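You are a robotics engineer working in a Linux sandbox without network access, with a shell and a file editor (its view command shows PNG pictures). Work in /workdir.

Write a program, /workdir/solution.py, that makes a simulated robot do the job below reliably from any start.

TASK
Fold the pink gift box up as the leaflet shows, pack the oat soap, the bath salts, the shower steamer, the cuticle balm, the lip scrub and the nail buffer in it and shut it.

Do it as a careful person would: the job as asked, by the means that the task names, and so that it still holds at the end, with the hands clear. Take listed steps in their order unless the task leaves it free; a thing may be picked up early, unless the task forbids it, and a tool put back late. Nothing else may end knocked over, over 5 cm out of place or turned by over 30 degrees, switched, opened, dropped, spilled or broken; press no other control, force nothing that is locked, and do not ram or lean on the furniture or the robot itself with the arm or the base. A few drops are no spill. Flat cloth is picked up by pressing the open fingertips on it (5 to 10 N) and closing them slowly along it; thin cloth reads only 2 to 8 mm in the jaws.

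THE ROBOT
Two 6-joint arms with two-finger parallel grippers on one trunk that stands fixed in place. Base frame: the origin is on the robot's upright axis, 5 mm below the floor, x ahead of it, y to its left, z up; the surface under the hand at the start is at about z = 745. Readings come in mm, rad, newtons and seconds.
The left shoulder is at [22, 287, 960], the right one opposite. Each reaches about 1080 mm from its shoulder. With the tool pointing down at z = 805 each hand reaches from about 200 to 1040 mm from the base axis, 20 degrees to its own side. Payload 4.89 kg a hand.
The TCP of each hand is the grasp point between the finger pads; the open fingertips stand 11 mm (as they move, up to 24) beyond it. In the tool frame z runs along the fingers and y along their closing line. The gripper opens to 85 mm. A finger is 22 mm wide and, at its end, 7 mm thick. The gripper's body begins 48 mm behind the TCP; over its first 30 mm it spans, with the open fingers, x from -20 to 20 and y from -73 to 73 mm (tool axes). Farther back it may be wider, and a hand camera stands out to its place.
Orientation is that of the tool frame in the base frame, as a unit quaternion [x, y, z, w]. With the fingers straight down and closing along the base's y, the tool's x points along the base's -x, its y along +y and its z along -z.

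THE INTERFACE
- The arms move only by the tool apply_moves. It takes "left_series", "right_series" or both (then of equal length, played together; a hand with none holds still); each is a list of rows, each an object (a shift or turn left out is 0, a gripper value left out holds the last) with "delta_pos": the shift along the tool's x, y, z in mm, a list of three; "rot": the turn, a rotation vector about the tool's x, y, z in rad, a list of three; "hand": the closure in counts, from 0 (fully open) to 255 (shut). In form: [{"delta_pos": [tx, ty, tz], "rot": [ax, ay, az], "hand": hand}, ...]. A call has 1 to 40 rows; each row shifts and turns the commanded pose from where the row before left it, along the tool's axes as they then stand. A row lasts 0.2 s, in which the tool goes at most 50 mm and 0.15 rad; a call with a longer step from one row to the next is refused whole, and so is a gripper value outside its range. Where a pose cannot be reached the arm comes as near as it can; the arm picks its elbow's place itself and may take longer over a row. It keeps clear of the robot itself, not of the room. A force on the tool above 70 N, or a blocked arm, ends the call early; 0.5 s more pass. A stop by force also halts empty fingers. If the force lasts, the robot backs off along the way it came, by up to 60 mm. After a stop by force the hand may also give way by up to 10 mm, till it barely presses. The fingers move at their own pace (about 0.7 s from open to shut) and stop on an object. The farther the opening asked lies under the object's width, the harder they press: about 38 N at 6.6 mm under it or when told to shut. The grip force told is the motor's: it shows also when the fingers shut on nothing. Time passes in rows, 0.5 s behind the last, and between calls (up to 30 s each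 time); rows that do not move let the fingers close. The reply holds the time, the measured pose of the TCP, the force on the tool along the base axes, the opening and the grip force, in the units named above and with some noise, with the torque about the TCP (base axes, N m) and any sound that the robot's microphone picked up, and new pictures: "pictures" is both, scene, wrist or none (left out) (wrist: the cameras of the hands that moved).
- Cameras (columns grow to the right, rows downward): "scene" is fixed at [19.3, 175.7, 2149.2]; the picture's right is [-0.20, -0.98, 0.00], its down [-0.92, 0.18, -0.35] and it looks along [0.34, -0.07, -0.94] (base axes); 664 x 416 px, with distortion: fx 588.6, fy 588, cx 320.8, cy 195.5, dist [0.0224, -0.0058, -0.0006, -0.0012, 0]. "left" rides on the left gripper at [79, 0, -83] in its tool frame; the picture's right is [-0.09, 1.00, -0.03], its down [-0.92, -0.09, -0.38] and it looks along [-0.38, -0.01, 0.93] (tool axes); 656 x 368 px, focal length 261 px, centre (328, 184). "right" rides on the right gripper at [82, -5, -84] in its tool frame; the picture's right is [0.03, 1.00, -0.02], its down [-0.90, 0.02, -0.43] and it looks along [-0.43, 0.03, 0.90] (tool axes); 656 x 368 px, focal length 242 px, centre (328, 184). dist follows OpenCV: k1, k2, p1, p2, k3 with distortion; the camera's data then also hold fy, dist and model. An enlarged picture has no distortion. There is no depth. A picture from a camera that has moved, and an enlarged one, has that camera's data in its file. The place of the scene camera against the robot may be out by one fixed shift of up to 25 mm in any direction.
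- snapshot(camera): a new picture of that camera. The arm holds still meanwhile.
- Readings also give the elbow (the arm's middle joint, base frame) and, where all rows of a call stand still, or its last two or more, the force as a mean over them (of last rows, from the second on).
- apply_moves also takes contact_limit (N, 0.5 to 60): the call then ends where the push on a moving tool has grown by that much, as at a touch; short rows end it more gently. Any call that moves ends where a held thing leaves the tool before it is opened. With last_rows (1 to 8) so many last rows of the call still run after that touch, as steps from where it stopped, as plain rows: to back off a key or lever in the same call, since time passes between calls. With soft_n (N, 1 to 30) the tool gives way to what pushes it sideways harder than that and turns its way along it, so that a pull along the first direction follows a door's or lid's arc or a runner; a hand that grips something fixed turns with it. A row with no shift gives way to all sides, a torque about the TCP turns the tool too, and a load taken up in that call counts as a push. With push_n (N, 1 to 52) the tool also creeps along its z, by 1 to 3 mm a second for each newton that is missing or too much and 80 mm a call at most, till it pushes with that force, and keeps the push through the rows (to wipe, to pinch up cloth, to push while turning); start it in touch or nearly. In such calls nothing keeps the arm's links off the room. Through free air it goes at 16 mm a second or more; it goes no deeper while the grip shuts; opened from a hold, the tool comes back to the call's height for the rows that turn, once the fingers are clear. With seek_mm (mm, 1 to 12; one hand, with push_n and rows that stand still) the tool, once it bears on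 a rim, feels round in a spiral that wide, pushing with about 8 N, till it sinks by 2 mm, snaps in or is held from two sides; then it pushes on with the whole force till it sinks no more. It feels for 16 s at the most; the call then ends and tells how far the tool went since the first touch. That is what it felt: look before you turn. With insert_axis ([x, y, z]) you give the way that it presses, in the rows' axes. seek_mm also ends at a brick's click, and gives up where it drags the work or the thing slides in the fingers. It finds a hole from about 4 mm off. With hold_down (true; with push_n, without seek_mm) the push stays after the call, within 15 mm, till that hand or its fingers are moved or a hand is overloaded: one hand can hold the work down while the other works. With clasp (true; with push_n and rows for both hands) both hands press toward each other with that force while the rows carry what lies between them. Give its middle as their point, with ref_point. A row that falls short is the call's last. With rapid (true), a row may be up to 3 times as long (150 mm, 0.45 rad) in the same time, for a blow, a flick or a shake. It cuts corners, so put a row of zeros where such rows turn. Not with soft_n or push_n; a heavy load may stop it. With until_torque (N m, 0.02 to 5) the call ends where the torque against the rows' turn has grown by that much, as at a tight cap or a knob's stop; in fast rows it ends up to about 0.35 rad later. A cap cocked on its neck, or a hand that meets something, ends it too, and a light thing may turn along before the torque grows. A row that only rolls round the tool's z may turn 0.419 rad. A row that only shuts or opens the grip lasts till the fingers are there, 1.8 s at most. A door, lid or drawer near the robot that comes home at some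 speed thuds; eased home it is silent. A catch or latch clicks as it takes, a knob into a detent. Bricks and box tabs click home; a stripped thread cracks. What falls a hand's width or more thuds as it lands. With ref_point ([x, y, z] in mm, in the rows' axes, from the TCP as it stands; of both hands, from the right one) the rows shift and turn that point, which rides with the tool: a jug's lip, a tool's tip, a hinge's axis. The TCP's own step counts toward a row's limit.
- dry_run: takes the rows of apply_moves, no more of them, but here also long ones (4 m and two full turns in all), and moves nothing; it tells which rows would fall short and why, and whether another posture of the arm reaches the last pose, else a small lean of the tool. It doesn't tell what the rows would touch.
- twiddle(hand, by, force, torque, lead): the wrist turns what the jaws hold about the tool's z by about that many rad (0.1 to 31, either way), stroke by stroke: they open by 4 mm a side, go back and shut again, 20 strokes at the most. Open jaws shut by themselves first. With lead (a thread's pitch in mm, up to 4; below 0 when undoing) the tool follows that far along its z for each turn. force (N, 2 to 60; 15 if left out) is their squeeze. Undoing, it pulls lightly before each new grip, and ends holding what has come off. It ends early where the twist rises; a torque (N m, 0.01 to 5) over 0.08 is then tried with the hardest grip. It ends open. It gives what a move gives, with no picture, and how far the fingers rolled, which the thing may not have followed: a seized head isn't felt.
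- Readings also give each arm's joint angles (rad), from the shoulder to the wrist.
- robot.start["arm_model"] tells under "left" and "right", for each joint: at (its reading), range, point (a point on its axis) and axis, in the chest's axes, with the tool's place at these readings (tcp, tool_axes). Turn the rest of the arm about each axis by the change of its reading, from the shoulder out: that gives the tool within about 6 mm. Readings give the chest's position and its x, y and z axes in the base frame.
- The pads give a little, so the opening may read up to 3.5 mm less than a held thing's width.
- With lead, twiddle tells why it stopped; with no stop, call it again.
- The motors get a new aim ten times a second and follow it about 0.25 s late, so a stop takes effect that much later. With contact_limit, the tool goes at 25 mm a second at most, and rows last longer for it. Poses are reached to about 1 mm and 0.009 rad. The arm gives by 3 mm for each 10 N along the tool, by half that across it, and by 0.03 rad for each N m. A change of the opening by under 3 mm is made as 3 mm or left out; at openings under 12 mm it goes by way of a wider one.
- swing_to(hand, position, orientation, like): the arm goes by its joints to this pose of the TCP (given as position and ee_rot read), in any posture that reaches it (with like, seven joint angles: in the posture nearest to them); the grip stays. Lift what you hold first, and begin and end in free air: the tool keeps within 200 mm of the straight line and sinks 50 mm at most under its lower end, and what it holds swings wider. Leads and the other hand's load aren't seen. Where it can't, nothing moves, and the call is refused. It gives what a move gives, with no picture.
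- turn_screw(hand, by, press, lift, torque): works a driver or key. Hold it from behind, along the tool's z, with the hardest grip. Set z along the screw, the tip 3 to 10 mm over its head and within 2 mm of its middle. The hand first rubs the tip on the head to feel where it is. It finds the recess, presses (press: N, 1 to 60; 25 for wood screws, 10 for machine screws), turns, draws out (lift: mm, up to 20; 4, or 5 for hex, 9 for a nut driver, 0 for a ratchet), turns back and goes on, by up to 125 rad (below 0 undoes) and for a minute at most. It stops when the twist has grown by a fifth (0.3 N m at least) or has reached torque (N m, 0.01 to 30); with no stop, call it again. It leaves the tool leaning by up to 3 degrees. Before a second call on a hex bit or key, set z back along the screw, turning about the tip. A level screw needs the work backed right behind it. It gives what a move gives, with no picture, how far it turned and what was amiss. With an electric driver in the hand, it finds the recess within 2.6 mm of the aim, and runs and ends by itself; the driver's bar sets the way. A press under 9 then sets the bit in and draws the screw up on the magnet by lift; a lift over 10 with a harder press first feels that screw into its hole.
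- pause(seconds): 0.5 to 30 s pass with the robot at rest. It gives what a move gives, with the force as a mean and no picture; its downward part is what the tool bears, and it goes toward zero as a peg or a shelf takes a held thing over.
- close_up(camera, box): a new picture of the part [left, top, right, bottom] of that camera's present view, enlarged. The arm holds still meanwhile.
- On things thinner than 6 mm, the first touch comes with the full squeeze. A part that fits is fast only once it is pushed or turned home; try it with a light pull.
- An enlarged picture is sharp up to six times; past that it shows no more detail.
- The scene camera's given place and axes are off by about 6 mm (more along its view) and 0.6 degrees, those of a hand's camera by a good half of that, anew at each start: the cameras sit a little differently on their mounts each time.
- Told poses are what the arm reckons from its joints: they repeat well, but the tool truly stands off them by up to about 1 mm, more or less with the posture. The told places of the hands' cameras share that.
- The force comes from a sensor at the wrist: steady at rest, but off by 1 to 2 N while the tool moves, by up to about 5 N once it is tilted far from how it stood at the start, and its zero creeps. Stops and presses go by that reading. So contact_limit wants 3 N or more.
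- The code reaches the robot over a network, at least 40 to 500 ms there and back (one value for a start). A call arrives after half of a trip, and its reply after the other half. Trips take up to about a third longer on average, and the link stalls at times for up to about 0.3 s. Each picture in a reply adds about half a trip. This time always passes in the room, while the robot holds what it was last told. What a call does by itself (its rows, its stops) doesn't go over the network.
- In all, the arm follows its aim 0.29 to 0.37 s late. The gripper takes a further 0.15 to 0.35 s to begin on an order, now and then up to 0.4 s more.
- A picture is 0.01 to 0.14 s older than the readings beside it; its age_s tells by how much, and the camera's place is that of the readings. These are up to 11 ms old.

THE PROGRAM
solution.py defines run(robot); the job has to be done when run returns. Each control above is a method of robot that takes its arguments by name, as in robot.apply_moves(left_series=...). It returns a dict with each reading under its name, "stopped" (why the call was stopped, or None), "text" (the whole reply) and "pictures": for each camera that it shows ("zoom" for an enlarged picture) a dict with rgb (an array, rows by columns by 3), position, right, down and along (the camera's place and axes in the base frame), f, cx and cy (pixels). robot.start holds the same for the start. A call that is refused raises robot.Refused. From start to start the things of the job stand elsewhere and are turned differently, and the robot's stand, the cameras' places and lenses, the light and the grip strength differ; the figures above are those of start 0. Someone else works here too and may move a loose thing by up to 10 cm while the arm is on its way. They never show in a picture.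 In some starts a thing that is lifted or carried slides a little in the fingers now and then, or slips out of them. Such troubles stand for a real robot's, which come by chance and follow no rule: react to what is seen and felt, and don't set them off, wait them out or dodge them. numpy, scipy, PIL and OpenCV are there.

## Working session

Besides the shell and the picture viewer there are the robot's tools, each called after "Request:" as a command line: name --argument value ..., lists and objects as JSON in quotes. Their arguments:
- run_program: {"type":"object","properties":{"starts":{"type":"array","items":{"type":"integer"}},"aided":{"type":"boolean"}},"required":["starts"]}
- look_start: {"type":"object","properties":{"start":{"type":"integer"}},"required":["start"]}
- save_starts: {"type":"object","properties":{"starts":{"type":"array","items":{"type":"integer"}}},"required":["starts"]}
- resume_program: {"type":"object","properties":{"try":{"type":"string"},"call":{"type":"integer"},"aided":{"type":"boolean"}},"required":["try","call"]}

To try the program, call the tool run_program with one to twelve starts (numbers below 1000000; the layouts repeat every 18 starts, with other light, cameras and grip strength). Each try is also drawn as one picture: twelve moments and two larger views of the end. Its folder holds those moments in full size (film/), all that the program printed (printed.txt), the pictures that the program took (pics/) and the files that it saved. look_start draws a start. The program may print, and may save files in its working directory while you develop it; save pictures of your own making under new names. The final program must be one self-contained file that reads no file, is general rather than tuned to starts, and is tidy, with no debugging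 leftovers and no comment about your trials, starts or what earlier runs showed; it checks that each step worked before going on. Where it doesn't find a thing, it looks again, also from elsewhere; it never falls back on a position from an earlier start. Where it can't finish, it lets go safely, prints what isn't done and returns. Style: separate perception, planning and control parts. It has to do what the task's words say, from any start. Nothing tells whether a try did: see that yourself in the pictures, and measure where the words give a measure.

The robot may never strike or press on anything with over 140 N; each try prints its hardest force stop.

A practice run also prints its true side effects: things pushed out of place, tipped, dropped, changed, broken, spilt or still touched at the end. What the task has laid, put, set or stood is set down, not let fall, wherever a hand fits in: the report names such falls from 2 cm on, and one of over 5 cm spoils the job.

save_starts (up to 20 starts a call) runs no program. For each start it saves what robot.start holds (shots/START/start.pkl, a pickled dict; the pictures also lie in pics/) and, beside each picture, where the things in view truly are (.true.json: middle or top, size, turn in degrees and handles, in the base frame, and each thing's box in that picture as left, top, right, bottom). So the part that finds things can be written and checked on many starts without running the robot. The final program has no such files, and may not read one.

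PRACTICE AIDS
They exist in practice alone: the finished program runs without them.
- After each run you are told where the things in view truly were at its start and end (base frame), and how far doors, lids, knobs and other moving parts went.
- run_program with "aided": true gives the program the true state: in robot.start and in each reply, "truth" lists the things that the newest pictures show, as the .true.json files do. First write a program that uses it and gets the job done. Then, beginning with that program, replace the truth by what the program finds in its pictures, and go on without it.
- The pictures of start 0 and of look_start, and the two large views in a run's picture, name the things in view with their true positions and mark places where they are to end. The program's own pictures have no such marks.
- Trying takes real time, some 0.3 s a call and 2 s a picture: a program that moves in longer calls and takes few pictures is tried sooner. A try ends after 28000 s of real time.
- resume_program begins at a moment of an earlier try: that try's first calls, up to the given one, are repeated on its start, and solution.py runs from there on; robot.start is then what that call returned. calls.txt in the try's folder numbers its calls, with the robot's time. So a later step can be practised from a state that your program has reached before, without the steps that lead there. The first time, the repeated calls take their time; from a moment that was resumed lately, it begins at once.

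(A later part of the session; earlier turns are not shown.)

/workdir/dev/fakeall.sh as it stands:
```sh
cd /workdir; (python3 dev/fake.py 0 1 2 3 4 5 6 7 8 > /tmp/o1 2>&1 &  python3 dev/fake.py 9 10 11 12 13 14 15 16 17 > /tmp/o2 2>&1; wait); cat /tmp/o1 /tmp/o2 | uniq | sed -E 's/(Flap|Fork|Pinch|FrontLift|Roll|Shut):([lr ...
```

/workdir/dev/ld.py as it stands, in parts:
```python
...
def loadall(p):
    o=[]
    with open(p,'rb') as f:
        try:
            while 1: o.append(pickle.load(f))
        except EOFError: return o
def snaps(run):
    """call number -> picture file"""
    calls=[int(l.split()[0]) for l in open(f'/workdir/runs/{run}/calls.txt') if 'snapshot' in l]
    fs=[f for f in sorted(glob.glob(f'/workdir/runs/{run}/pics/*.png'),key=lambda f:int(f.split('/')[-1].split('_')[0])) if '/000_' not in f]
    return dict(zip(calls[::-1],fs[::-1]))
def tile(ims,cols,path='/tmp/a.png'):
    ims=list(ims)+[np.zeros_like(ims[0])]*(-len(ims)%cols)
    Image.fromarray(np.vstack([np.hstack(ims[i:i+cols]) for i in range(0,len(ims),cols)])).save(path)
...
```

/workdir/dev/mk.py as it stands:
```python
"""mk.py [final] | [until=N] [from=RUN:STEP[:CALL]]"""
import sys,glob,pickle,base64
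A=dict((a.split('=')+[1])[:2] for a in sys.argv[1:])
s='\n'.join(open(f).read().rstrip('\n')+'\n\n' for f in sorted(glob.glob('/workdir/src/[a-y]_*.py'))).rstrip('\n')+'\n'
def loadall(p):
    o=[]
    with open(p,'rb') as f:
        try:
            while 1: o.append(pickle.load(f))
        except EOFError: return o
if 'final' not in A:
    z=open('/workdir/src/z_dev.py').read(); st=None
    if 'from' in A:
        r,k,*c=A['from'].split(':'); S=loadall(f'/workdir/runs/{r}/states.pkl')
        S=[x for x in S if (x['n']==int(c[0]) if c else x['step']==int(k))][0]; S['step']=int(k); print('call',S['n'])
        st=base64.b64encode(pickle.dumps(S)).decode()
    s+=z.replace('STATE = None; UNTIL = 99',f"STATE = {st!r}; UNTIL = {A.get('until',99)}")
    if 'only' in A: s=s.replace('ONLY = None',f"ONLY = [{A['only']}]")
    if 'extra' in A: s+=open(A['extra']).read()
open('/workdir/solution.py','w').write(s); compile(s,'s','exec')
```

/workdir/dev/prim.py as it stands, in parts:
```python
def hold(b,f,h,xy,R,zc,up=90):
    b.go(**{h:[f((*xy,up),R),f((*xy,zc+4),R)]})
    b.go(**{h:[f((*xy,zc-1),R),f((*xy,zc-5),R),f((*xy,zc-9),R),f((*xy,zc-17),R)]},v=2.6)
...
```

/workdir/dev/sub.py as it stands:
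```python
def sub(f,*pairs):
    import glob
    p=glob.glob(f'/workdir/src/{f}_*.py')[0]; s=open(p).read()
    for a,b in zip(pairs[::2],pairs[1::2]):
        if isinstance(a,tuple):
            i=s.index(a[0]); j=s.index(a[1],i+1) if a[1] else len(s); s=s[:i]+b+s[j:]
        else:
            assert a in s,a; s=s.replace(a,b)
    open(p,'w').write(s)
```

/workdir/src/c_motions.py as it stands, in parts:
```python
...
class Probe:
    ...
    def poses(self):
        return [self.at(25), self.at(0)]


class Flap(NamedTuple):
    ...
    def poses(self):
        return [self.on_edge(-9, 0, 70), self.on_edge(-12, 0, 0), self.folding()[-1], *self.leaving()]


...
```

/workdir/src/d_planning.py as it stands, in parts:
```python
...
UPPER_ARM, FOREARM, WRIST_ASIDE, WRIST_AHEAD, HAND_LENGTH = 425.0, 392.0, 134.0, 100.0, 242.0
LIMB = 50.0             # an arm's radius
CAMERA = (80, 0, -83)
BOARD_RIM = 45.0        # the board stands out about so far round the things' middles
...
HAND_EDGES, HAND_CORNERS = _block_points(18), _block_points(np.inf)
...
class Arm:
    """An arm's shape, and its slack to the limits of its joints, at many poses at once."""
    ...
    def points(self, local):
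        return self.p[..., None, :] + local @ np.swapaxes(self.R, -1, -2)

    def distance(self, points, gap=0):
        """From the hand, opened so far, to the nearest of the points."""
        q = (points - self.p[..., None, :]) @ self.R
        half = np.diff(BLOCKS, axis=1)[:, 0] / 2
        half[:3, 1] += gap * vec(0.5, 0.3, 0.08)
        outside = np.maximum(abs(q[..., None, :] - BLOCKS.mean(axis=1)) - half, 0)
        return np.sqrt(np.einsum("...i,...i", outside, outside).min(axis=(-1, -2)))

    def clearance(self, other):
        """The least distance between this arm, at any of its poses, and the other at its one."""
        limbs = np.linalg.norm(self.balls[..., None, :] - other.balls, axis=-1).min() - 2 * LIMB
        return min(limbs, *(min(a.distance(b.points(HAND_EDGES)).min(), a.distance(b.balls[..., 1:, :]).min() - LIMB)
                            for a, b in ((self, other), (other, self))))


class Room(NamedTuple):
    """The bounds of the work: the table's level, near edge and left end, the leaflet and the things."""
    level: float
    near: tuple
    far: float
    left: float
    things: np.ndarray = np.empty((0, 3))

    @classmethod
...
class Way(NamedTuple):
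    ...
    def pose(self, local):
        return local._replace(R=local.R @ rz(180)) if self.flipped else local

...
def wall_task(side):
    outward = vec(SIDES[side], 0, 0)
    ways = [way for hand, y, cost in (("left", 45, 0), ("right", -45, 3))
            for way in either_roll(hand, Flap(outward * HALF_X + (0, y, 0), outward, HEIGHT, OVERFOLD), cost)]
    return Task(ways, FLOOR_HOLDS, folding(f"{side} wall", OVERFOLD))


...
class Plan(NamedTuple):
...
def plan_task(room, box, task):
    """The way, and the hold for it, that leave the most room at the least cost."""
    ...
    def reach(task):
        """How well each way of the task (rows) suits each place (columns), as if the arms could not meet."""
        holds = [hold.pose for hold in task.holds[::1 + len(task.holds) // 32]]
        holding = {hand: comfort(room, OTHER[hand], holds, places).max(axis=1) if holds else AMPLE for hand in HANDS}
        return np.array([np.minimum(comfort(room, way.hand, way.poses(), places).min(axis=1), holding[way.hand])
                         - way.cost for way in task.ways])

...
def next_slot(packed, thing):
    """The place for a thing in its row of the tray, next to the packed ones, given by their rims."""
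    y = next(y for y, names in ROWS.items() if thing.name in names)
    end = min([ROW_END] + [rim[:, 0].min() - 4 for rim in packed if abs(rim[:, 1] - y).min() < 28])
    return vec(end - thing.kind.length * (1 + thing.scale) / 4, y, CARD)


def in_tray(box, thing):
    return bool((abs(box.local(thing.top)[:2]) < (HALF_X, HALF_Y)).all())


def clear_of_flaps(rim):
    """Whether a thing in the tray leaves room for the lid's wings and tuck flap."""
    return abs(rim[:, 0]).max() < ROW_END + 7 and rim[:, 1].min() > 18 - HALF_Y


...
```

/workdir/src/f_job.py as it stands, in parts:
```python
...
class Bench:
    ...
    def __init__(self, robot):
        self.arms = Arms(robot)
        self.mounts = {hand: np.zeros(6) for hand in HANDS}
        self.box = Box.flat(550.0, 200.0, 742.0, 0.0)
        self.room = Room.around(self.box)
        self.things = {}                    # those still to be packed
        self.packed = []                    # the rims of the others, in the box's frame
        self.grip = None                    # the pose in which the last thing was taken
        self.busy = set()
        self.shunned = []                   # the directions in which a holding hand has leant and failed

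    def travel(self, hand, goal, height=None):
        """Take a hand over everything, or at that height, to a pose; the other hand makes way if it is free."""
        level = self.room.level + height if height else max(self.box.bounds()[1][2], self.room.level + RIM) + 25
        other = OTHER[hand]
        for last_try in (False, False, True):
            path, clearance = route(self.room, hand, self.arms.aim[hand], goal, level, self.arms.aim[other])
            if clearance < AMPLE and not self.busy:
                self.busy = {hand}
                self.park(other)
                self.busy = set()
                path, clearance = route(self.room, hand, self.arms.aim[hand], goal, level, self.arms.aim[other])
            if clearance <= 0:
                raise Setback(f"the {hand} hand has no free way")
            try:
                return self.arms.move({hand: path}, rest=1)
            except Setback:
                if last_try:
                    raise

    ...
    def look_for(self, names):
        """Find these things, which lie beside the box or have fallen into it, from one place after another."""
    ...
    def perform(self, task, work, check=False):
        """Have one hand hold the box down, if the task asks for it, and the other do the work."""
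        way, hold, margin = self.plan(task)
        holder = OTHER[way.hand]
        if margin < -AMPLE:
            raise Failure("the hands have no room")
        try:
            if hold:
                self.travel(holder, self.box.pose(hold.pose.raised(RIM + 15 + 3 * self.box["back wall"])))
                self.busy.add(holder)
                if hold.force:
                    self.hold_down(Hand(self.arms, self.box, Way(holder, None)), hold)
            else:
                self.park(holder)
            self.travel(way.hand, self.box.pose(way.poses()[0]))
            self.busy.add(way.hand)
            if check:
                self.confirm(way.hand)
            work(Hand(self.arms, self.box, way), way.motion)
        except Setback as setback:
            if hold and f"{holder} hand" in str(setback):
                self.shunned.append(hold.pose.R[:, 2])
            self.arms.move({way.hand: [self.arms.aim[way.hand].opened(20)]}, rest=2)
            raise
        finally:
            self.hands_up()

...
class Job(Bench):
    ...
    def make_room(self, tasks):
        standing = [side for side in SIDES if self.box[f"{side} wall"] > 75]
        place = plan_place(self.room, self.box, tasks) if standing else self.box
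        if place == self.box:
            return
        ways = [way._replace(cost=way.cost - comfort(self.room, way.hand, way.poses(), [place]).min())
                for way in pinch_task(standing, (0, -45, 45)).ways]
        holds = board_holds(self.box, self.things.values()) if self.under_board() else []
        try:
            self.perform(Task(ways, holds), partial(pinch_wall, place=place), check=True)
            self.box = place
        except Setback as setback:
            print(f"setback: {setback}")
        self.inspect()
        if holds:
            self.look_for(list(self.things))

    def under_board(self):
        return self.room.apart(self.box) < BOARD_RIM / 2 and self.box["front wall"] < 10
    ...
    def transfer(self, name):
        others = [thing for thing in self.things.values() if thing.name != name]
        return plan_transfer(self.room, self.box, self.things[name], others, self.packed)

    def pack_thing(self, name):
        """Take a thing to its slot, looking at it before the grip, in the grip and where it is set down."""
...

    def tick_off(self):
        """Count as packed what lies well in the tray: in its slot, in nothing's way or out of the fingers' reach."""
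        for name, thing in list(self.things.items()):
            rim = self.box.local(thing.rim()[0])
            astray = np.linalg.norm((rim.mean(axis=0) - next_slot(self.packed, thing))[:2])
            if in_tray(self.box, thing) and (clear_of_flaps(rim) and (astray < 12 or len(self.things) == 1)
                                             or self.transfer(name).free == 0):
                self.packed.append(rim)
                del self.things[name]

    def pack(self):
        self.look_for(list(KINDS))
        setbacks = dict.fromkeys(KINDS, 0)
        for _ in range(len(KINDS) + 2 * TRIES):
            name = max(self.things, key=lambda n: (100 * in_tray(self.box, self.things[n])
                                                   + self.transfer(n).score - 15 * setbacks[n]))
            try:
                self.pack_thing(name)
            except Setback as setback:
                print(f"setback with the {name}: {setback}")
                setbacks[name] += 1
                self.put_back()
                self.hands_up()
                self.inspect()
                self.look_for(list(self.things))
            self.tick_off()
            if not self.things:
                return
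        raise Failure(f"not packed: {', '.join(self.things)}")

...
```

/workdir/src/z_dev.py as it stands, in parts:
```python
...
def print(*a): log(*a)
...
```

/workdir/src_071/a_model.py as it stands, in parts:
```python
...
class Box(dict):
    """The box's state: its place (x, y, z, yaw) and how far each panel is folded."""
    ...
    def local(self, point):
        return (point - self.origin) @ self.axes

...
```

Request:
run_program --starts '[38,44,47,48,67,50,52,53]' --aided true

```text
start 38: the program ran to its end; ended at 1258 s after 655 calls; force stops 0; side effects: none; picture: runs/072_start38/film.png
truly, at the start (base frame, mm): pink gift box middle [784.0, 174.0, 750.0], turned -11.0 degrees; oat soap middle [707.0, -135.0, 766.0], turned -57.0 degrees; pink gift box inside top [785.0, 176.0, 751.0], turned -11.0 degrees; bath salts middle [732.0, -187.0, 768.0], turned -47.0 degrees; shower steamer middle [799.0, -151.0, 768.0], turned 41.0 degrees; cuticle balm middle [792.0, -85.0, 764.0], turned 84.0 degrees; lip scrub middle [862.0, -89.0, 766.0], turned 154.0 degrees; nail buffer middle [911.0, -138.0, 766.0], turned -1.0 degrees; pink gift box left side middle [664.0, 197.0, 750.0], turned to 0.0 degrees (shut 90.0, open 0.0); pink gift box left back ear middle [686.0, 310.0, 750.0], turned to 0.0 degrees (shut 90.0, open 0.0); pink gift box left front ear middle [643.0, 83.0, 750.0], turned to -0.0 degrees (shut 90.0, open 0.0); pink gift box back wall middle [806.0, 288.0, 750.0], turned to -0.0 degrees (shut 90.0, open 0.0); pink gift box front wall middle [763.0, 61.0, 750.0], turned to -0.0 degrees (shut 90.0, open 0.0); pink gift box wall top middle [757.0, 33.0, 750.0], turned to -0.0 degrees (shut 90.0, open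 0.0); pink gift box left lid wing middle [717.0, 423.0, 750.0], turned to 0.0 degrees (shut 90.0, open 0.0); pink gift box inner wall middle [752.0, 5.0, 750.0], turned to -0.0 degrees (shut 90.0, open 0.0)
truly, at the end (base frame, mm): 
truly, parts that move: pink gift box left side turns from 90 (shut) to 0 (open) degrees: 0 at the start, 0 to 156.2 on the way, 90.4 at the end; pink gift box left back ear turns from 90 (shut) to 0 (open) degrees: 0 at the start, -55.2 to 156.1 on the way, 91.5 at the end; pink gift box left front ear turns from 90 (shut) to 0 (open) degrees: -0 at the start, -55.3 to 154.8 on the way, 89.6 at the end; pink gift box back wall turns from 90 (shut) to 0 (open) degrees: -0 at the start, -0.1 to 87.9 on the way, 87.9 at the end; pink gift box front wall turns from 90 (shut) to 0 (open) degrees: -0 at the start, -0.6 to 90.5 on the way, 89.5 at the end; pink gift box wall top turns from 90 (shut) to 0 (open) degrees: -0 at the start, -0.5 to 102.4 on the way, 88.9 at the end; pink gift box left lid wing turns from 90 (shut) to 0 (open) degrees: 0 at the start, 0 to 155.9 on the way, 93 at the end; pink gift box inner wall turns from 90 (shut) to 0 (open) degrees: -0 at the start, -0.3 to 105.9 on the way, 90.3 at the end
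[]

start 44: the program ran to its end; ended at 1511 s after 782 calls; force stops 0; side effects: gift salts was dropped, not set down; bath salts was let fall 7 cm into its place; picture: runs/072_start44/film.png
truly, at the start (base frame, mm): pink gift box middle [467.0, 229.0, 738.0], turned -4.0 degrees; oat soap middle [439.0, -43.0, 754.0], turned -131.0 degrees; pink gift box inside top [468.0, 230.0, 739.0], turned -4.0 degrees; bath salts middle [516.0, -63.0, 755.0], turned -105.0 degrees; shower steamer middle [474.0, -147.0, 755.0], turned -10.0 degrees; cuticle balm middle [387.0, -109.0, 753.0], turned -128.0 degrees; lip scrub middle [426.0, -222.0, 754.0], turned -68.0 degrees; nail buffer middle [346.0, -217.0, 755.0], turned -158.0 degrees; gift box leaflet middle [786.0, 237.0, 869.0], turned -102.0 degrees; pink gift box right side middle [589.0, 220.0, 738.0], turned to 0.0 degrees (shut 90.0, open 0.0); pink gift box right front ear middle [580.0, 104.0, 738.0], turned to -0.0 degrees (shut 90.0, open 0.0); pink gift box right back ear middle [598.0, 335.0, 738.0], turned to 0.0 degrees (shut 90.0, open 0.0); coral towel middle [646.0, -333.0, 758.0], its own corners [[616.0, -217.0, 743.0], [568.0, -321.0, 743.0], [538.0, -438.0, 744.0], [646.0, -239.0, 779.0]], 29% lying open; pink gift box front wall middle [459.0, 114.0, 738.0], turned to -0.0 degrees (shut 90.0, open 0.0); pink gift box back wall middle [476.0, 345.0, 738.0], turned to -0.0 degrees (shut 90.0, open 0.0); pink gift box wall top middle [456.0, 85.0, 738.0], turned to -0.0 degrees (shut 90.0, open 0.0)
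truly, at the end (base frame, mm): pink gift box inside top [469.0, 195.0, 739.0], turned -8.0 degrees; gift board middle [423.0, -141.0, 740.0], turned 152.0 degrees; coral towel middle [646.0, -333.0, 758.0], its own corners [[616.0, -217.0, 743.0], [568.0, -321.0, 743.0], [538.0, -438.0, 744.0], [646.0, -239.0, 779.0]], 29% lying open; pink gift box back wall middle [482.0, 283.0, 764.0], turned to 87.8 degrees (shut 90.0, open 0.0)
truly, parts that move: pink gift box right side turns from 90 (shut) to 0 (open) degrees: 0 at the start, 0 to 154.2 on the way, 90.5 at the end; pink gift box right front ear turns from 90 (shut) to 0 (open) degrees: -0 at the start, -47.3 to 153.7 on the way, 89.6 at the end; pink gift box right back ear turns from 90 (shut) to 0 (open) degrees: 0 at the start, -47.2 to 155.3 on the way, 90.8 at the end; pink gift box front wall turns from 90 (shut) to 0 (open) degrees: -0 at the start, -0.3 to 90.6 on the way, 89.5 at the end; pink gift box back wall turns from 90 (shut) to 0 (open) degrees: -0 at the start, -0.2 to 87.8 on the way, 87.8 at the end; pink gift box wall top turns from 90 (shut) to 0 (open) degrees: -0 at the start, -0.2 to 102.9 on the way, 88.7 at the end; pink gift box lid turns from 90 (shut) to 0 (open) degrees: 0 at the start, -2.2 to 92.5 on the way, 92.5 at the end; pink gift box lid flap turns from 90 (shut) to 0 (open) degrees: 0 at the start, 0 to 135.3 on the way, 87.4 at the end
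["495@985 setback: the card's edge kept slipping off the finger\n", '622@1216 setback with the shower steamer: the grip was amiss\n', '645@1256 setback with the bath salts: the thing slipped out\n']

start 47: the program ran to its end; ended at 188 s after 94 calls; force stops 0; side effects: none; picture: runs/072_start47/film.png
truly, at the start (base frame, mm): pink gift box middle [420.0, 267.0, 734.0], turned -2.0 degrees; oat soap middle [278.0, 14.0, 749.0], turned 98.0 degrees; pink gift box inside top [420.0, 268.0, 735.0], turned -2.0 degrees; bath salts middle [292.0, -81.0, 751.0], turned -6.0 degrees; shower steamer middle [374.0, 17.0, 751.0], turned -8.0 degrees; cuticle balm middle [346.0, -77.0, 748.0], turned -128.0 degrees; lip scrub middle [448.0, -21.0, 749.0], turned -39.0 degrees; nail buffer middle [460.0, -74.0, 750.0], turned 115.0 degrees; gift box leaflet middle [712.0, 248.0, 866.0], turned -90.0 degrees; pink gift box right back ear middle [546.0, 378.0, 734.0], turned to 0.0 degrees (shut 90.0, open 0.0); pink gift box right side middle [542.0, 263.0, 734.0], turned to 0.0 degrees (shut 90.0, open 0.0); pink gift box right lid wing middle [541.0, 495.0, 734.0], turned to 0.0 degrees (shut 90.0, open 0.0); pink gift box back wall middle [424.0, 383.0, 734.0], turned to -0.0 degrees (shut 90.0, open 0.0); pink gift box right front ear middle [538.0, 147.0, 734.0], turned to -0.0 degrees (shut 90.0, open 0.0); pink gift box lid middle [427.0, 495.0, 734.0], turned to 0.0 degrees (shut 90.0, open 0.0); coral towel middle [589.0, -270.0, 755.0], its own corners [[549.0, -157.0, 739.0], [510.0, -264.0, 740.0], [489.0, -383.0, 741.0], [581.0, -176.0, 776.0]], 29% lying open
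truly, at the end (base frame, mm): pink gift box middle [421.0, 267.0, 734.0], turned -2.0 degrees; oat soap middle [278.0, 14.0, 749.0], turned 98.0 degrees; pink gift box inside top [421.0, 268.0, 735.0], turned -2.0 degrees; bath salts middle [292.0, -81.0, 751.0], turned -6.0 degrees; shower steamer middle [374.0, 17.0, 751.0], turned -8.0 degrees; cuticle balm middle [346.0, -77.0, 748.0], turned -128.0 degrees; lip scrub middle [448.0, -21.0, 749.0], turned -39.0 degrees; nail buffer middle [460.0, -74.0, 750.0], turned 115.0 degrees; coral towel middle [589.0, -270.0, 755.0], its own corners [[549.0, -157.0, 739.0], [510.0, -264.0, 740.0], [489.0, -383.0, 741.0], [581.0, -176.0, 776.0]], 29% lying open; pink gift box right lid wing middle [541.0, 495.0, 734.0], turned to 0.0 degrees (shut 90.0, open 0.0); pink gift box lid middle [428.0, 495.0, 734.0], turned to -0.0 degrees (shut 90.0, open 0.0); pink gift box right back ear middle [546.0, 378.0, 734.0], turned to 0.0 degrees (shut 90.0, open 0.0); gift board middle [370.0, -43.0, 736.0], turned -90.0 degrees; pink gift box back wall middle [424.0, 383.0, 734.0], turned to 0.0 degrees (shut 90.0, open 0.0)
truly, parts that move: pink gift box right back ear turns from 90 (shut) to 0 (open) degrees: 0 at the start, 0 to 0 on the way, 0 at the end; pink gift box right side turns from 90 (shut) to 0 (open) degrees: 0 at the start, 0 to 0 on the way, 0 at the end; pink gift box right lid wing turns from 90 (shut) to 0 (open) degrees: 0 at the start, 0 to 0 on the way, 0 at the end; pink gift box back wall turns from 90 (shut) to 0 (open) degrees: -0 at the start, -0 to -0 on the way, 0 at the end; pink gift box right front ear turns from 90 (shut) to 0 (open) degrees: -0 at the start, -0 to -0 on the way, -0 at the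 end; pink gift box lid turns from 90 (shut) to 0 (open) degrees: 0 at the start, 0 to 0 on the way, -0 at the end; pink gift box front wall turns from 90 (shut) to 0 (open) degrees: -0 at the start, -0 to -0 on the way, 0 at the end; pink gift box left side turns from 90 (shut) to 0 (open) degrees: 0 at the start, 0 to 0 on the way, 0 at the end
['39@81 setback: an arm fell short of its goal\n', '57@115 setback: an arm fell short of its goal\n', '73@147 setback: an arm fell short of its goal\n', '90@179 setback: an arm fell short of its goal\n']

start 48: the program ran to its end; ended at 1244 s after 646 calls; force stops 0; side effects: none; picture: runs/072_start48/film.png
truly, at the start (base frame, mm): pink gift box middle [802.0, 130.0, 744.0], turned 25.0 degrees; oat soap middle [774.0, -58.0, 762.0], turned -178.0 degrees; pink gift box inside top [802.0, 131.0, 745.0], turned 25.0 degrees; bath salts middle [777.0, -128.0, 762.0], turned -69.0 degrees; shower steamer middle [848.0, -64.0, 762.0], turned -66.0 degrees; cuticle balm middle [955.0, -66.0, 759.0], turned -142.0 degrees; lip scrub middle [851.0, -122.0, 761.0], turned 114.0 degrees; nail buffer middle [928.0, -144.0, 760.0], turned -92.0 degrees; pink gift box left back ear middle [643.0, 183.0, 744.0], turned to 0.0 degrees (shut 90.0, open 0.0); pink gift box left lid wing middle [602.0, 292.0, 744.0], turned to 0.0 degrees (shut 90.0, open 0.0); pink gift box left side middle [692.0, 78.0, 744.0], turned to 0.1 degrees (shut 90.0, open 0.0); pink gift box back wall middle [753.0, 235.0, 744.0], turned to 0.0 degrees (shut 90.0, open 0.0); pink gift box lid middle [706.0, 336.0, 744.0], turned to 0.0 degrees (shut 90.0, open 0.0); pink gift box left front ear middle [742.0, -27.0,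 744.0], turned to 0.0 degrees (shut 90.0, open 0.0); pink gift box lid flap middle [660.0, 434.0, 744.0], turned to -0.0 degrees (shut 90.0, open 0.0)
truly, at the end (base frame, mm): 
truly, parts that move: pink gift box left back ear turns from 90 (shut) to 0 (open) degrees: 0 at the start, -57 to 156.6 on the way, 91.3 at the end; pink gift box left lid wing turns from 90 (shut) to 0 (open) degrees: 0 at the start, -5.2 to 156.6 on the way, 93.6 at the end; pink gift box left side turns from 90 (shut) to 0 (open) degrees: 0.1 at the start, 0 to 156.7 on the way, 90.4 at the end; pink gift box back wall turns from 90 (shut) to 0 (open) degrees: 0 at the start, -0.1 to 87.9 on the way, 87.8 at the end; pink gift box lid turns from 90 (shut) to 0 (open) degrees: 0 at the start, -2.3 to 91.8 on the way, 91.8 at the end; pink gift box left front ear turns from 90 (shut) to 0 (open) degrees: 0 at the start, -57.1 to 154.1 on the way, 89.6 at the end; pink gift box lid flap turns from 90 (shut) to 0 (open) degrees: -0 at the start, -0 to 135.5 on the way, 88.1 at the end; pink gift box front wall turns from 90 (shut) to 0 (open) degrees: -0 at the start, -1.2 to 90.5 on the way, 89.5 at the end
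[]

start 67: the program ran to its end; ended at 1337 s after 678 calls; force stops 0; side effects: none; picture: runs/072_start67/film.png
truly, at the start (base frame, mm): pink gift box middle [840.0, 261.0, 736.0], turned -8.0 degrees; oat soap middle [685.0, -210.0, 753.0], turned -6.0 degrees; pink gift box inside top [840.0, 262.0, 737.0], turned -8.0 degrees; bath salts middle [753.0, -259.0, 755.0], turned -80.0 degrees; shower steamer middle [689.0, -130.0, 754.0], turned -96.0 degrees; cuticle balm middle [772.0, -166.0, 750.0], turned 171.0 degrees; lip scrub middle [693.0, -55.0, 752.0], turned -108.0 degrees; nail buffer middle [777.0, -89.0, 752.0], turned -129.0 degrees; pink gift box left front ear middle [702.0, 164.0, 736.0], turned to -0.0 degrees (shut 90.0, open 0.0); pink gift box left side middle [719.0, 279.0, 736.0], turned to 0.0 degrees (shut 90.0, open 0.0); pink gift box left back ear middle [736.0, 393.0, 736.0], turned to 0.0 degrees (shut 90.0, open 0.0); gift board middle [731.0, -153.0, 738.0], turned -8.0 degrees; pink gift box front wall middle [823.0, 147.0, 736.0], turned to -0.0 degrees (shut 90.0, open 0.0); pink gift box wall top middle [819.0, 118.0, 736.0], turned to -0.0 degrees (shut 90.0, open 0.0); pink gift box inner wall middle [815.0, 91.0, 736.0], turned to -0.0 degrees (shut 90.0, open 0.0); pink gift box back wall middle [857.0, 375.0, 736.0], turned to -0.0 degrees (shut 90.0, open 0.0)
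truly, at the end (base frame, mm): pink gift box middle [785.0, 155.0, 736.0], turned 11.0 degrees
truly, parts that move: pink gift box left front ear turns from 90 (shut) to 0 (open) degrees: -0 at the start, -53 to 155.7 on the way, 89.6 at the end; pink gift box left side turns from 90 (shut) to 0 (open) degrees: 0 at the start, 0 to 155.6 on the way, 90.6 at the end; pink gift box left back ear turns from 90 (shut) to 0 (open) degrees: 0 at the start, -53 to 155.3 on the way, 90.5 at the end; pink gift box front wall turns from 90 (shut) to 0 (open) degrees: -0 at the start, -0.2 to 90.9 on the way, 89.5 at the end; pink gift box wall top turns from 90 (shut) to 0 (open) degrees: -0 at the start, -0.4 to 102.7 on the way, 89 at the end; pink gift box inner wall turns from 90 (shut) to 0 (open) degrees: -0 at the start, -0.1 to 105.6 on the way, 90.2 at the end; pink gift box back wall turns from 90 (shut) to 0 (open) degrees: -0 at the start, -0.1 to 87.8 on the way, 87.8 at the end; pink gift box right side turns from 90 (shut) to 0 (open) degrees: 0 at the start, 0 to 153.8 on the way, 90.1 at the end
[]

start 50: the program ran to its end; ended at 1403 s after 633 calls; force stops 0; side effects: none; picture: runs/072_start50/film.png
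truly, at the start (base frame, mm): pink gift box middle [383.0, 185.0, 742.0], turned -12.0 degrees; oat soap middle [314.0, -64.0, 758.0], turned 99.0 degrees; pink gift box inside top [383.0, 186.0, 743.0], turned -12.0 degrees; bath salts middle [296.0, -124.0, 759.0], turned -55.0 degrees; shower steamer middle [500.0, -114.0, 758.0], turned -29.0 degrees; cuticle balm middle [377.0, -142.0, 756.0], turned -129.0 degrees; lip scrub middle [394.0, -73.0, 757.0], turned 99.0 degrees; nail buffer middle [461.0, -168.0, 758.0], turned -67.0 degrees; gift box leaflet middle [721.0, 200.0, 874.0], turned -82.0 degrees; coral towel middle [621.0, -360.0, 763.0], its own corners [[579.0, -247.0, 747.0], [542.0, -356.0, 747.0], [523.0, -475.0, 748.0], [611.0, -266.0, 784.0]], 29% lying open; pink gift box right back ear middle [526.0, 271.0, 742.0], turned to 0.0 degrees (shut 90.0, open 0.0); pink gift box right side middle [502.0, 159.0, 742.0], turned to 0.0 degrees (shut 90.0, open 0.0); pink gift box right front ear middle [477.0, 45.0, 742.0], turned to -0.0 degrees (shut 90.0, open 0.0); pink gift box right lid wing middle [543.0, 387.0, 742.0], turned to 0.0 degrees (shut 90.0, open 0.0); pink gift box back wall middle [408.0, 298.0, 742.0], turned to -0.0 degrees (shut 90.0, open 0.0); gift board middle [394.0, -122.0, 744.0], turned -103.0 degrees
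truly, at the end (base frame, mm): pink gift box inside top [386.0, 188.0, 743.0], turned -21.0 degrees; coral towel middle [621.0, -360.0, 763.0], its own corners [[579.0, -247.0, 747.0], [542.0, -356.0, 747.0], [523.0, -475.0, 748.0], [611.0, -266.0, 784.0]], 29% lying open; gift board middle [394.0, -123.0, 744.0], turned -103.0 degrees
truly, parts that move: pink gift box right back ear turns from 90 (shut) to 0 (open) degrees: 0 at the start, -45.1 to 158.2 on the way, 92.1 at the end; pink gift box right side turns from 90 (shut) to 0 (open) degrees: 0 at the start, 0 to 153.7 on the way, 90.5 at the end; pink gift box right front ear turns from 90 (shut) to 0 (open) degrees: -0 at the start, -45.2 to 154.4 on the way, 89.6 at the end; pink gift box right lid wing turns from 90 (shut) to 0 (open) degrees: 0 at the start, 0 to 153.7 on the way, 91.8 at the end; pink gift box back wall turns from 90 (shut) to 0 (open) degrees: -0 at the start, -0.2 to 88 on the way, 87.8 at the end; pink gift box lid flap turns from 90 (shut) to 0 (open) degrees: 0 at the start, 0 to 136.6 on the way, 88.1 at the end; pink gift box lid turns from 90 (shut) to 0 (open) degrees: 0 at the start, -2.4 to 91.7 on the way, 91.7 at the end; pink gift box front wall turns from 90 (shut) to 0 (open) degrees: -0 at the start, -1.3 to 90.6 on the way, 89.5 at the end
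['474@1092 setback with the lip scrub: the grip was amiss\n']

start 52: the program ran to its end; ended at 1150 s after 569 calls; force stops 0; side effects: none; picture: runs/072_start52/film.png
truly, at the start (base frame, mm): pink gift box middle [502.0, 180.0, 748.0], turned 8.0 degrees; oat soap middle [427.0, -70.0, 764.0], turned 178.0 degrees; pink gift box inside top [501.0, 181.0, 749.0], turned 8.0 degrees; bath salts middle [422.0, -151.0, 765.0], turned -98.0 degrees; shower steamer middle [503.0, -94.0, 765.0], turned -151.0 degrees; cuticle balm middle [505.0, -161.0, 763.0], turned 67.0 degrees; lip scrub middle [595.0, -70.0, 765.0], turned 154.0 degrees; nail buffer middle [581.0, -181.0, 764.0], turned 97.0 degrees; pink gift box back wall middle [485.0, 294.0, 748.0], turned to -0.0 degrees (shut 90.0, open 0.0); pink gift box right side middle [622.0, 198.0, 748.0], turned to 0.0 degrees (shut 90.0, open 0.0); pink gift box right back ear middle [605.0, 311.0, 748.0], turned to 0.0 degrees (shut 90.0, open 0.0); pink gift box front wall middle [519.0, 65.0, 748.0], turned to -0.0 degrees (shut 90.0, open 0.0); coral towel middle [694.0, -369.0, 769.0], its own corners [[664.0, -253.0, 753.0], [616.0, -357.0, 754.0], [585.0, -474.0, 755.0], [694.0, -275.0, 790.0]], 29% lying open; pink gift box left side middle [381.0, 162.0, 748.0], turned to -0.0 degrees (shut 90.0, open 0.0); gift board middle [501.0, -125.0, 750.0], turned -94.0 degrees; pink gift box left back ear middle [364.0, 275.0, 748.0], turned to 0.0 degrees (shut 90.0, open 0.0)
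truly, at the end (base frame, mm): gift board middle [501.0, -124.0, 750.0], turned -94.0 degrees; coral towel middle [694.0, -369.0, 769.0], its own corners [[664.0, -253.0, 753.0], [616.0, -357.0, 754.0], [585.0, -474.0, 755.0], [694.0, -275.0, 790.0]], 29% lying open
truly, parts that move: pink gift box back wall turns from 90 (shut) to 0 (open) degrees: -0 at the start, -0 to 87.8 on the way, 87.8 at the end; pink gift box right side turns from 90 (shut) to 0 (open) degrees: 0 at the start, 0 to 152.8 on the way, 90.3 at the end; pink gift box right back ear turns from 90 (shut) to 0 (open) degrees: 0 at the start, -41.4 to 156 on the way, 91 at the end; pink gift box front wall turns from 90 (shut) to 0 (open) degrees: -0 at the start, -0 to 90.6 on the way, 89.5 at the end; pink gift box left side turns from 90 (shut) to 0 (open) degrees: -0 at the start, -0 to 155.3 on the way, 90.3 at the end; pink gift box left back ear turns from 90 (shut) to 0 (open) degrees: 0 at the start, -51.7 to 155.7 on the way, 91 at the end; pink gift box wall top turns from 90 (shut) to 0 (open) degrees: -0 at the start, -0.3 to 103 on the way, 91.2 at the end; pink gift box lid flap turns from 90 (shut) to 0 (open) degrees: 0 at the start, 0 to 134.9 on the way, 87.9 at the end
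[]

start 53: the program ran to its end; ended at 1305 s after 612 calls; force stops 1, the hardest at 70 N; side effects: none; picture: runs/072_start53/film.png
truly, at the start (base frame, mm): pink gift box middle [417.0, 233.0, 743.0], turned 14.0 degrees; oat soap middle [382.0, -219.0, 758.0], turned 150.0 degrees; pink gift box inside top [417.0, 234.0, 744.0], turned 14.0 degrees; bath salts middle [448.0, -249.0, 760.0], turned 81.0 degrees; shower steamer middle [380.0, -147.0, 761.0], turned 177.0 degrees; cuticle balm middle [467.0, -158.0, 757.0], turned 18.0 degrees; lip scrub middle [386.0, -27.0, 758.0], turned 63.0 degrees; nail buffer middle [480.0, -57.0, 758.0], turned -176.0 degrees; coral towel middle [629.0, -348.0, 764.0], its own corners [[593.0, -233.0, 748.0], [550.0, -339.0, 749.0], [526.0, -457.0, 750.0], [624.0, -253.0, 785.0]], 29% lying open; gift box leaflet middle [752.0, 126.0, 875.0], turned -100.0 degrees; pink gift box right front ear middle [563.0, 148.0, 743.0], turned to -0.0 degrees (shut 90.0, open 0.0); pink gift box right side middle [536.0, 262.0, 743.0], turned to 0.0 degrees (shut 90.0, open 0.0); pink gift box front wall middle [445.0, 121.0, 743.0], turned to -0.0 degrees (shut 90.0, open 0.0); pink gift box wall top middle [451.0, 93.0, 743.0], turned to -0.0 degrees (shut 90.0, open 0.0); pink gift box inner wall middle [458.0, 66.0, 743.0], turned to -0.0 degrees (shut 90.0, open 0.0); pink gift box right back ear middle [509.0, 373.0, 743.0], turned to 0.0 degrees (shut 90.0, open 0.0)
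truly, at the end (base frame, mm): gift board middle [420.0, -142.0, 745.0], turned -5.0 degrees; coral towel middle [629.0, -348.0, 764.0], its own corners [[593.0, -233.0, 748.0], [550.0, -339.0, 749.0], [526.0, -457.0, 750.0], [624.0, -253.0, 785.0]], 29% lying open; pink gift box back wall middle [482.0, 364.0, 769.0], turned to 87.8 degrees (shut 90.0, open 0.0); pink gift box lid middle [478.0, 279.0, 796.0], turned to 91.9 degrees (shut 90.0, open 0.0)
truly, parts that move: pink gift box right front ear turns from 90 (shut) to 0 (open) degrees: -0 at the start, -50.2 to 152.1 on the way, 89.6 at the end; pink gift box right side turns from 90 (shut) to 0 (open) degrees: 0 at the start, 0 to 154.9 on the way, 90.2 at the end; pink gift box front wall turns from 90 (shut) to 0 (open) degrees: -0 at the start, -0.2 to 90.5 on the way, 89.5 at the end; pink gift box wall top turns from 90 (shut) to 0 (open) degrees: -0 at the start, -0.3 to 99.8 on the way, 88.6 at the end; pink gift box inner wall turns from 90 (shut) to 0 (open) degrees: -0 at the start, -0 to 103.5 on the way, 90.6 at the end; pink gift box right back ear turns from 90 (shut) to 0 (open) degrees: 0 at the start, -50.2 to 155.9 on the way, 90.9 at the end; pink gift box right lid wing turns from 90 (shut) to 0 (open) degrees: 0 at the start, 0 to 154.8 on the way, 92.5 at the end; pink gift box back wall turns from 90 (shut) to 0 (open) degrees: -0 at the start, -0 to 87.8 on the way, 87.8 at the end
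[]
```

```bash
cd /workdir; sed -n '/STEP 1/,$p' runs/072_start47/log.txt | cut -c1-170 | head -9; awk '$1>=30 && $1<=39' runs/072_start47/trace.txt; echo; grep -B6 -A3 "force on the tool" runs/072_start53/log.txt | cut -c1-150; echo; grep -B9 -A8 "slipped out" runs/072_start44/log.txt | cut -c1-170;  awk '$1>=632 && $1<=646' runs/072_start44/trace.txt; sed -n 632,646p runs/072_start44/calls.txt | tr '\n' ';'
```

```text
25@51 STEP 1
25@51 Flap right m19 hold[-5. 60.] to45/20 cam135
28@64   touch left -1.1
30@66   press [-1.  3. 34.]
31@70   TXT right hand out of reach, approached as far as the arm can: row 12 (row 12: the arm would meet the other arm; short by 5.0 mm and 0.0 rad)
33@72   TXT right hand out of reach, approached as far as the arm can: row 2 (row 2: the arm would meet the other arm; short by 6.0 mm and 0.0 rad)
35@75   TXT right hand out of reach, approached as far as the arm can: row 2 (row 2: the arm would meet the other arm; short by 6.0 mm and 0.0 rad)
38@80   TXT left hand out of reach, approached as far as the arm can: row 4 (row 4: the arm would meet the other arm; short by 6.0 mm and 0.0 rad)
39@81 setback: an arm fell short of its goal
30 l [-6.5 59.  -9.5] off [ 1.8  1.7 10.7] F [-1.3  2.9 34.2] O [-0.7 -0.3  0.3] g 0.0

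212@471   confirm 32 0.82 ['err[2.4,-1.5,-0.8]']
219@486 look 272 0.96 at[419,231,14] err[0.4,-1.9,-0.4] fw=52/49 nfe=108/90 nbe=-25 ffe=106/90 fbe=-25/-26
219@486 Roll right m20 hold[-5. 60.] to45/20 cam135
222@495   touch left -1.0
224@498   press [-1.  1. 32.]
226@501   confirm 182 0.95 ['err[-0.8,-1.7,-0.5]']
236@523   STOP stopped in row 2 (left hand): the force on the tool passed its limit at 70 N (the readings are from after the stop); the commanded pose
245@540   TXT heard: click, click
246@542   touch right -0.9
248@544   press [-2.  1. 12.]

619@1210   touch right 0.7
622@1216 setback with the shower steamer: the grip was amiss
626@1223 look 201 0.96 at[467,194,-8] err[-0.9,-0.3,0.3] bw=20 tf=65 nwg=94 nbe=86 fwg=92 fbe=86/91
631@1234   things steamer:0.70[0,0] scrub:0.65[1,1] soap:0.64[-1,0] salts:0.63[-1,1] buffer:0.62[-1,0] balm:0.53[2,0]
633@1240   things salts:0.64[1,1]
637@1246   touch right 0.3
640@1249   things salts:0.37[2,1]
642@1253   STOP stopped in row 8 (right hand): the held thing left the tool; the commanded pose is now the measured one
644@1254   confirm 55 0.96 ['err[0.2,-1.5,0.1]']
645@1256 setback with the bath salts: the thing slipped out
649@1264 look 197 0.97 at[468,194,-8] err[-0.5,-0.3,0.2] bw=20 tf=65 nwg=94 nbe=83 fwg=92 fbe=84/91
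654@1275   things steamer:0.71[0,0] soap:0.67[-1,-1] scrub:0.65[1,1] buffer:0.63[1,0] balm:0.53[2,0]
658@1286   things steamer:0.70[0,0] scrub:0.66[0,1] buffer:0.63[1,0] soap:0.60[-1,0] balm:0.54[1,0]
662@1296   things salts:0.63[-1,0] soap:0.61[1,0]
664@1302   things balm:0.62[0,2]
668@1308   touch right 0.5
671@1313   things balm:0.39[-5,4]
674@1318   confirm 72 0.92 ['err[0.1,-1.2,0.1]']
634 r [517.4 -62.  806.6] off [ 0.6 -0.6 -1.2] F [-0.2 -0.2  0.5] O [ 1.1 -1.  -1.7] g 50.0
635 r [517.4 -62.  781.6] off [ 0.4 -0.5 -0.9] F [-0.1 -0.2  0.3] O [ 1.1 -0.7 -1.4] g 50.0
636 r [517.4 -62.  745.6] off [ 0.8 -0.3 -1.3] F [-0.2  0.5  0.9] O [ 0.8 -0.8 -1.5] g 50.0
637 r [517.4 -62.  729.6] off [ 1.5 -0.  10.3] F [0.  0.1 1.3] O [ 0.8 -0.7 -1.4] g 50.3
638 r [517.4 -62.  746.9] off [ 0.9 -0.1 -0.3] F [-0.2 -0.1  0.1] O [ 1.  -0.6 -1.4] g 50.3
639 r [517.4 -62.  746.9] off [ 1.  -0.1 -0.1] F [ 0.1 -0.2  0.1] O [ 1.1 -0.7 -1.2] g 34.0
641 r [517.4 -62.  791.9] off [ 0.5 -0.5  0.3] F [ 0.1 -0.7 -0.3] O [ 1.3 -0.8 -1.7] g 34.0
645 r [512.3 160.  778.3] off [0.  0.1 0.1] F [-0.6  0.   0.6] O [ 0.8 -0.8 -2. ] g 0.0
632 1239.6 s apply_moves;633 1239.8 s snapshot;634 1240.9 s apply_moves;635 1242.0 s apply_moves;636 1244.2 s apply_moves;637 1246.0 s apply_moves;638 1247.2 s apply_moves;639 1249.0 s apply_moves;640 1249.2 s snapshot;641 1250.9 s apply_moves;642 1253.2 s apply_moves;643 1254.2 s apply_moves;644 1254.3 s snapshot;645 1255.9 s apply_moves;646 1257.1 s apply_moves;
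```

```bash
cd /workdir && awk '$1>=232 && $1<=239' runs/072_start53/trace.txt; cat > /tmp/t.py <<'E'
exec(open('/workdir/dev/ld.py').read())
st=[s for s in loadall('runs/072_start47/states.pkl') if s['n']==25][-1]; box=Box(st['box']); room=Room(*st['room'])
p=plan_task(room,box,wall_task('near')); O=Arm('left',*box.pose(p.hold.pose)[:2])
for q in p.way.poses():
    x=Arm('right',*box.pose(q)[:2]); D=np.linalg.norm(x.balls[:,None]-O.balls,axis=-1)
    print(f"limbs{D.min()-100:.0f}",np.unravel_index(D.argmin(),D.shape),f"hh{x.distance(O.points(HAND_EDGES)):.0f} hb{x.distance(O.balls[1:])-50:.0f} bh{O.distance(x.balls[1:])-50:.0f}",[round(float(x.distance(b[None])-50)) for b in O.balls])
S=snaps('072_start44')
tile([np.array(Image.open(S[n]).convert('RGB')) for n in (649,662)],2)
for l in loadall('runs/072_start44/looks.pkl'):
    if l['n']==649: t=l['T']['bath salts']; print(t,Box(l['fit']).local(np.array(t['centre'])))
E
python3 /tmp/t.py; grep -h "would meet" runs/*/log.txt | wc -l; grep -l "would meet" runs/*/log.txt
```

```text
232 r [  0.  -77.2  17.2] off [0.2 0.8 2.1] F [3.3 0.7 3.2] O [-3.1  0.5 32.7] g 28.3
233 r [  0.  -78.2   8.3] off [-0.1  1.   1.4] F [2.  1.3 2. ] O [-2.6  0.6 32.3] g 25.6
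234 r [  0.  -80.7  10.6] off [0.1 0.9 1.2] F [2.1 2.2 0.4] O [-2.8  0.6 32.4] g 21.7
235 r [  0.  -83.2  12.8] off [-0.4  2.7  0.2] F [2.5 7.3 0.2] O [-2.9  0.  32.8] g 17.7
238 r [  0.  -85.2  14.9] off [0.  2.3 0.5] F [2.2 3.3 2.3] O [-0.5  0.6 27.4] g 14.1
239 r [  0.  -88.7  16. ] off [-0.4  2.2 -0.2] F [3.4 1.  2.7] O [-1.   5.6 36.1] g 6.5
limbs44 (np.int64(0), np.int64(11)) hh114 hb21 bh246 [163, 76, 121, 204, 177, 162, 153, 161, 191, 236, 21, 29, 32, 181]
limbs63 (np.int64(0), np.int64(11)) hh97 hb27 bh226 [165, 77, 122, 204, 178, 164, 171, 199, 241, 294, 58, 27, 93, 250]
limbs48 (np.int64(0), np.int64(1)) hh21 hb43 bh196 [92, 43, 108, 201, 172, 162, 165, 195, 243, 302, 124, 127, 134, 247]
limbs54 (np.int64(0), np.int64(1)) hh38 hb43 bh210 [102, 43, 108, 201, 172, 162, 158, 178, 221, 277, 101, 110, 107, 220]
limbs72 (np.int64(0), np.int64(1)) hh67 hb49 bh232 [123, 49, 108, 201, 172, 162, 154, 164, 199, 250, 67, 79, 69, 191]
{'name': 'bath salts', 'centre': [518.0, 160.0, 751.0], 'size': [34.0, 48.0, 24.0], 'yaw': -100.0, 'tilt': 0, 'foot_top_z': [739.0, 763.0]} [ 53.8 -26.3  14. ]
14
runs/072_start47/log.txt
```

View /tmp/a.png

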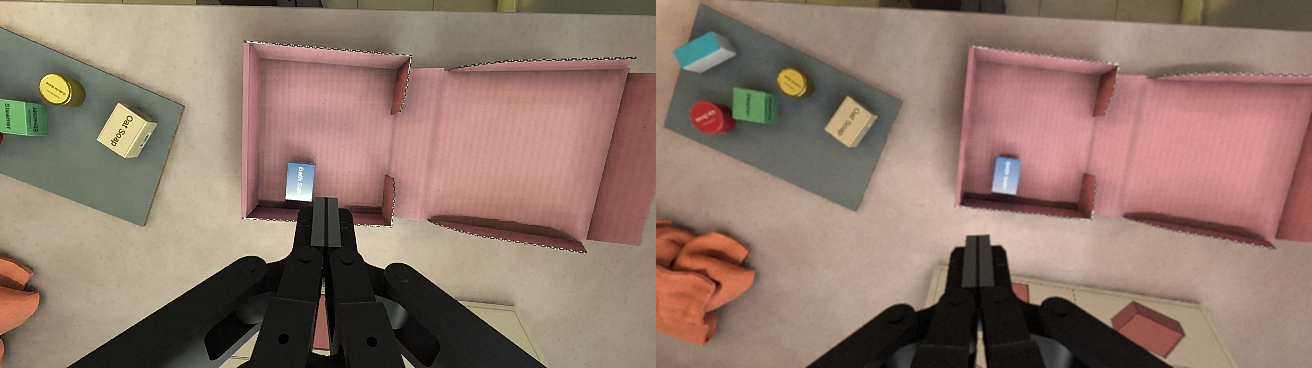

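```bash
cd /workdir && python3 - <<'E'
exec(open('dev/sub.py').read())
sub('d',('''        return min(limbs, *(min(a.distance''','''class Room('''),
'''        return min(limbs, *(a.distance(points).min() - radius for a, b in ((self, other), (other, self))
                            for points, radius in ((b.points(HAND_EDGES), 0), (b.balls[..., 1:-4, :], LIMB),
                                                   (b.balls[..., -4:, :], UPPER_LIMB))))


''',
'''LIMB = 50.0             # an arm's radius
''','''LIMB, UPPER_LIMB = 50.0, 72.0       # an arm's radius below and above the elbow
''')
sub('f','''        except Setback as setback:
            if hold and f"{holder} hand" in str(setback):
''','''        except Setback:
            if hold:
''',
'# the directions in which a holding hand has leant and failed','# how the holding hand leant when a step went wrong',
('''    def tick_off(self):''','''    def pack(self):'''),
'''    def tick_off(self, set_down):
        """Count as packed what was just set down well in the tray, and what lies there out of the fingers' reach."""
        for name, thing in list(self.things.items()):
            rim = self.box.local(thing.rim()[0])
            astray = np.linalg.norm((rim.mean(axis=0) - next_slot(self.packed, thing))[:2])
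            tidy = name == set_down and clear_of_flaps(rim) and (astray < 12 or len(self.things) == 1)
            if in_tray(self.box, thing) and (tidy or self.transfer(name).free == 0):
                self.packed.append(rim)
                del self.things[name]

''',
'''                self.pack_thing(name)
''','''                self.pack_thing(name)
                self.tick_off(name)
''',
'''                self.look_for(list(self.things))
            self.tick_off()
''','''                self.look_for(list(self.things))
                self.tick_off(None)
''')
E
grep -n "STEP 7" runs/072_start44/log.txt; python3 dev/mk.py from=072_start44:7 until=8; bash dev/fakeall.sh
```

```text
128:608@1188 STEP 7
call 608
0 l lf r l r l l r l l [-40,0,0]:l20 r lf l l l 7s rows=1696
1 l lf r r r l l r l l [-40,-40,0]:l20 r lf l l steamer69/12 l 6s rows=1673
2 l [-40,0,8]:l20 lf l r r l l r l l [0,-80,0]:l20 r lf l l scrub70/12 balm70/12 steamer69/12 buffer68/12 salts54/0 l 6s rows=1713
3 l [-20,0,0]:l20 lf r r r l l r l l r lf l l steamer69/12 l 7s rows=1678
4 l [0,0,-8]:l20 lf l r r l l r l l r lf [0,0,-24]:l20 l l salts58/0 Shut:l6 15s rows=1685
5 l lf r r r l l r l l [0,-40,0]:l20 r lf l l l 6s rows=1679
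6 l [-20,0,0]:l20 lf r r r l l r l l [60,-80,8]:l20 r lf l l l 6s rows=1635
7 lf [100,0,-8]:l20 l r r r l l r l l [0,0,8]:l20 r lf [-20,-40,-24]:l20 l l buffer62/12 l 10s rows=1726
8 r [-60,0,8]:l20 lf l r r l l r l [60,-40,0]:l20 l r lf [0,0,-16]:l20 l l l 15s rows=1754
9 l [-40,0,0]:l20 lf r r r l l r l l [0,0,8]:l20 r lf l l l 6s rows=1697
10 l lf l r r l l r l l [-20,-80,0]:l20 r lf l l scrub70/12 l Push:l20 6s rows=1719
11 Flap:lf-7 [-40,40,24]:l20 r l r r l l r l [80,-80,-16]:l20 Fork:l8 [0,0,8]:l20 r lf [20,40,-16]:l20 l l l 24s rows=1858
12 lf [-60,80,-24]:l20 l l r r l l r l l [20,-80,24]:l20 r lf l l soap69/12 buffer66/24 scrub69/12 balm64/24 l 7s rows=1792
13 l [-80,-40,0]:l20 lf l r r l l r l l [0,-80,16]:l20 r lf l l salts70/12 scrub67/24 steamer70/12 l Push:l20 6s rows=1765
14 rf [0,0,8]:l20 r l l r l l r l [20,-80,0]:l20 l [0,40,8]:l20 r lf [20,120,-16]:l20 l l salts62/12 [0,-80,0]:l20 l 20s rows=1883
15 l [20,0,0]:l20 lf l r r l l r l l r lf [40,0,-24]:l20 l l Shut:l4 17s rows=1652
16 l [0,0,-8]:l20 lf r r r l l r l l [20,-40,0]:l20 r lf l l l 6s rows=1673
17 r lf l r r l l r l [60,-40,0]:l20 l r lf [20,40,-16]:l20 l l l 16s rows=1734
```

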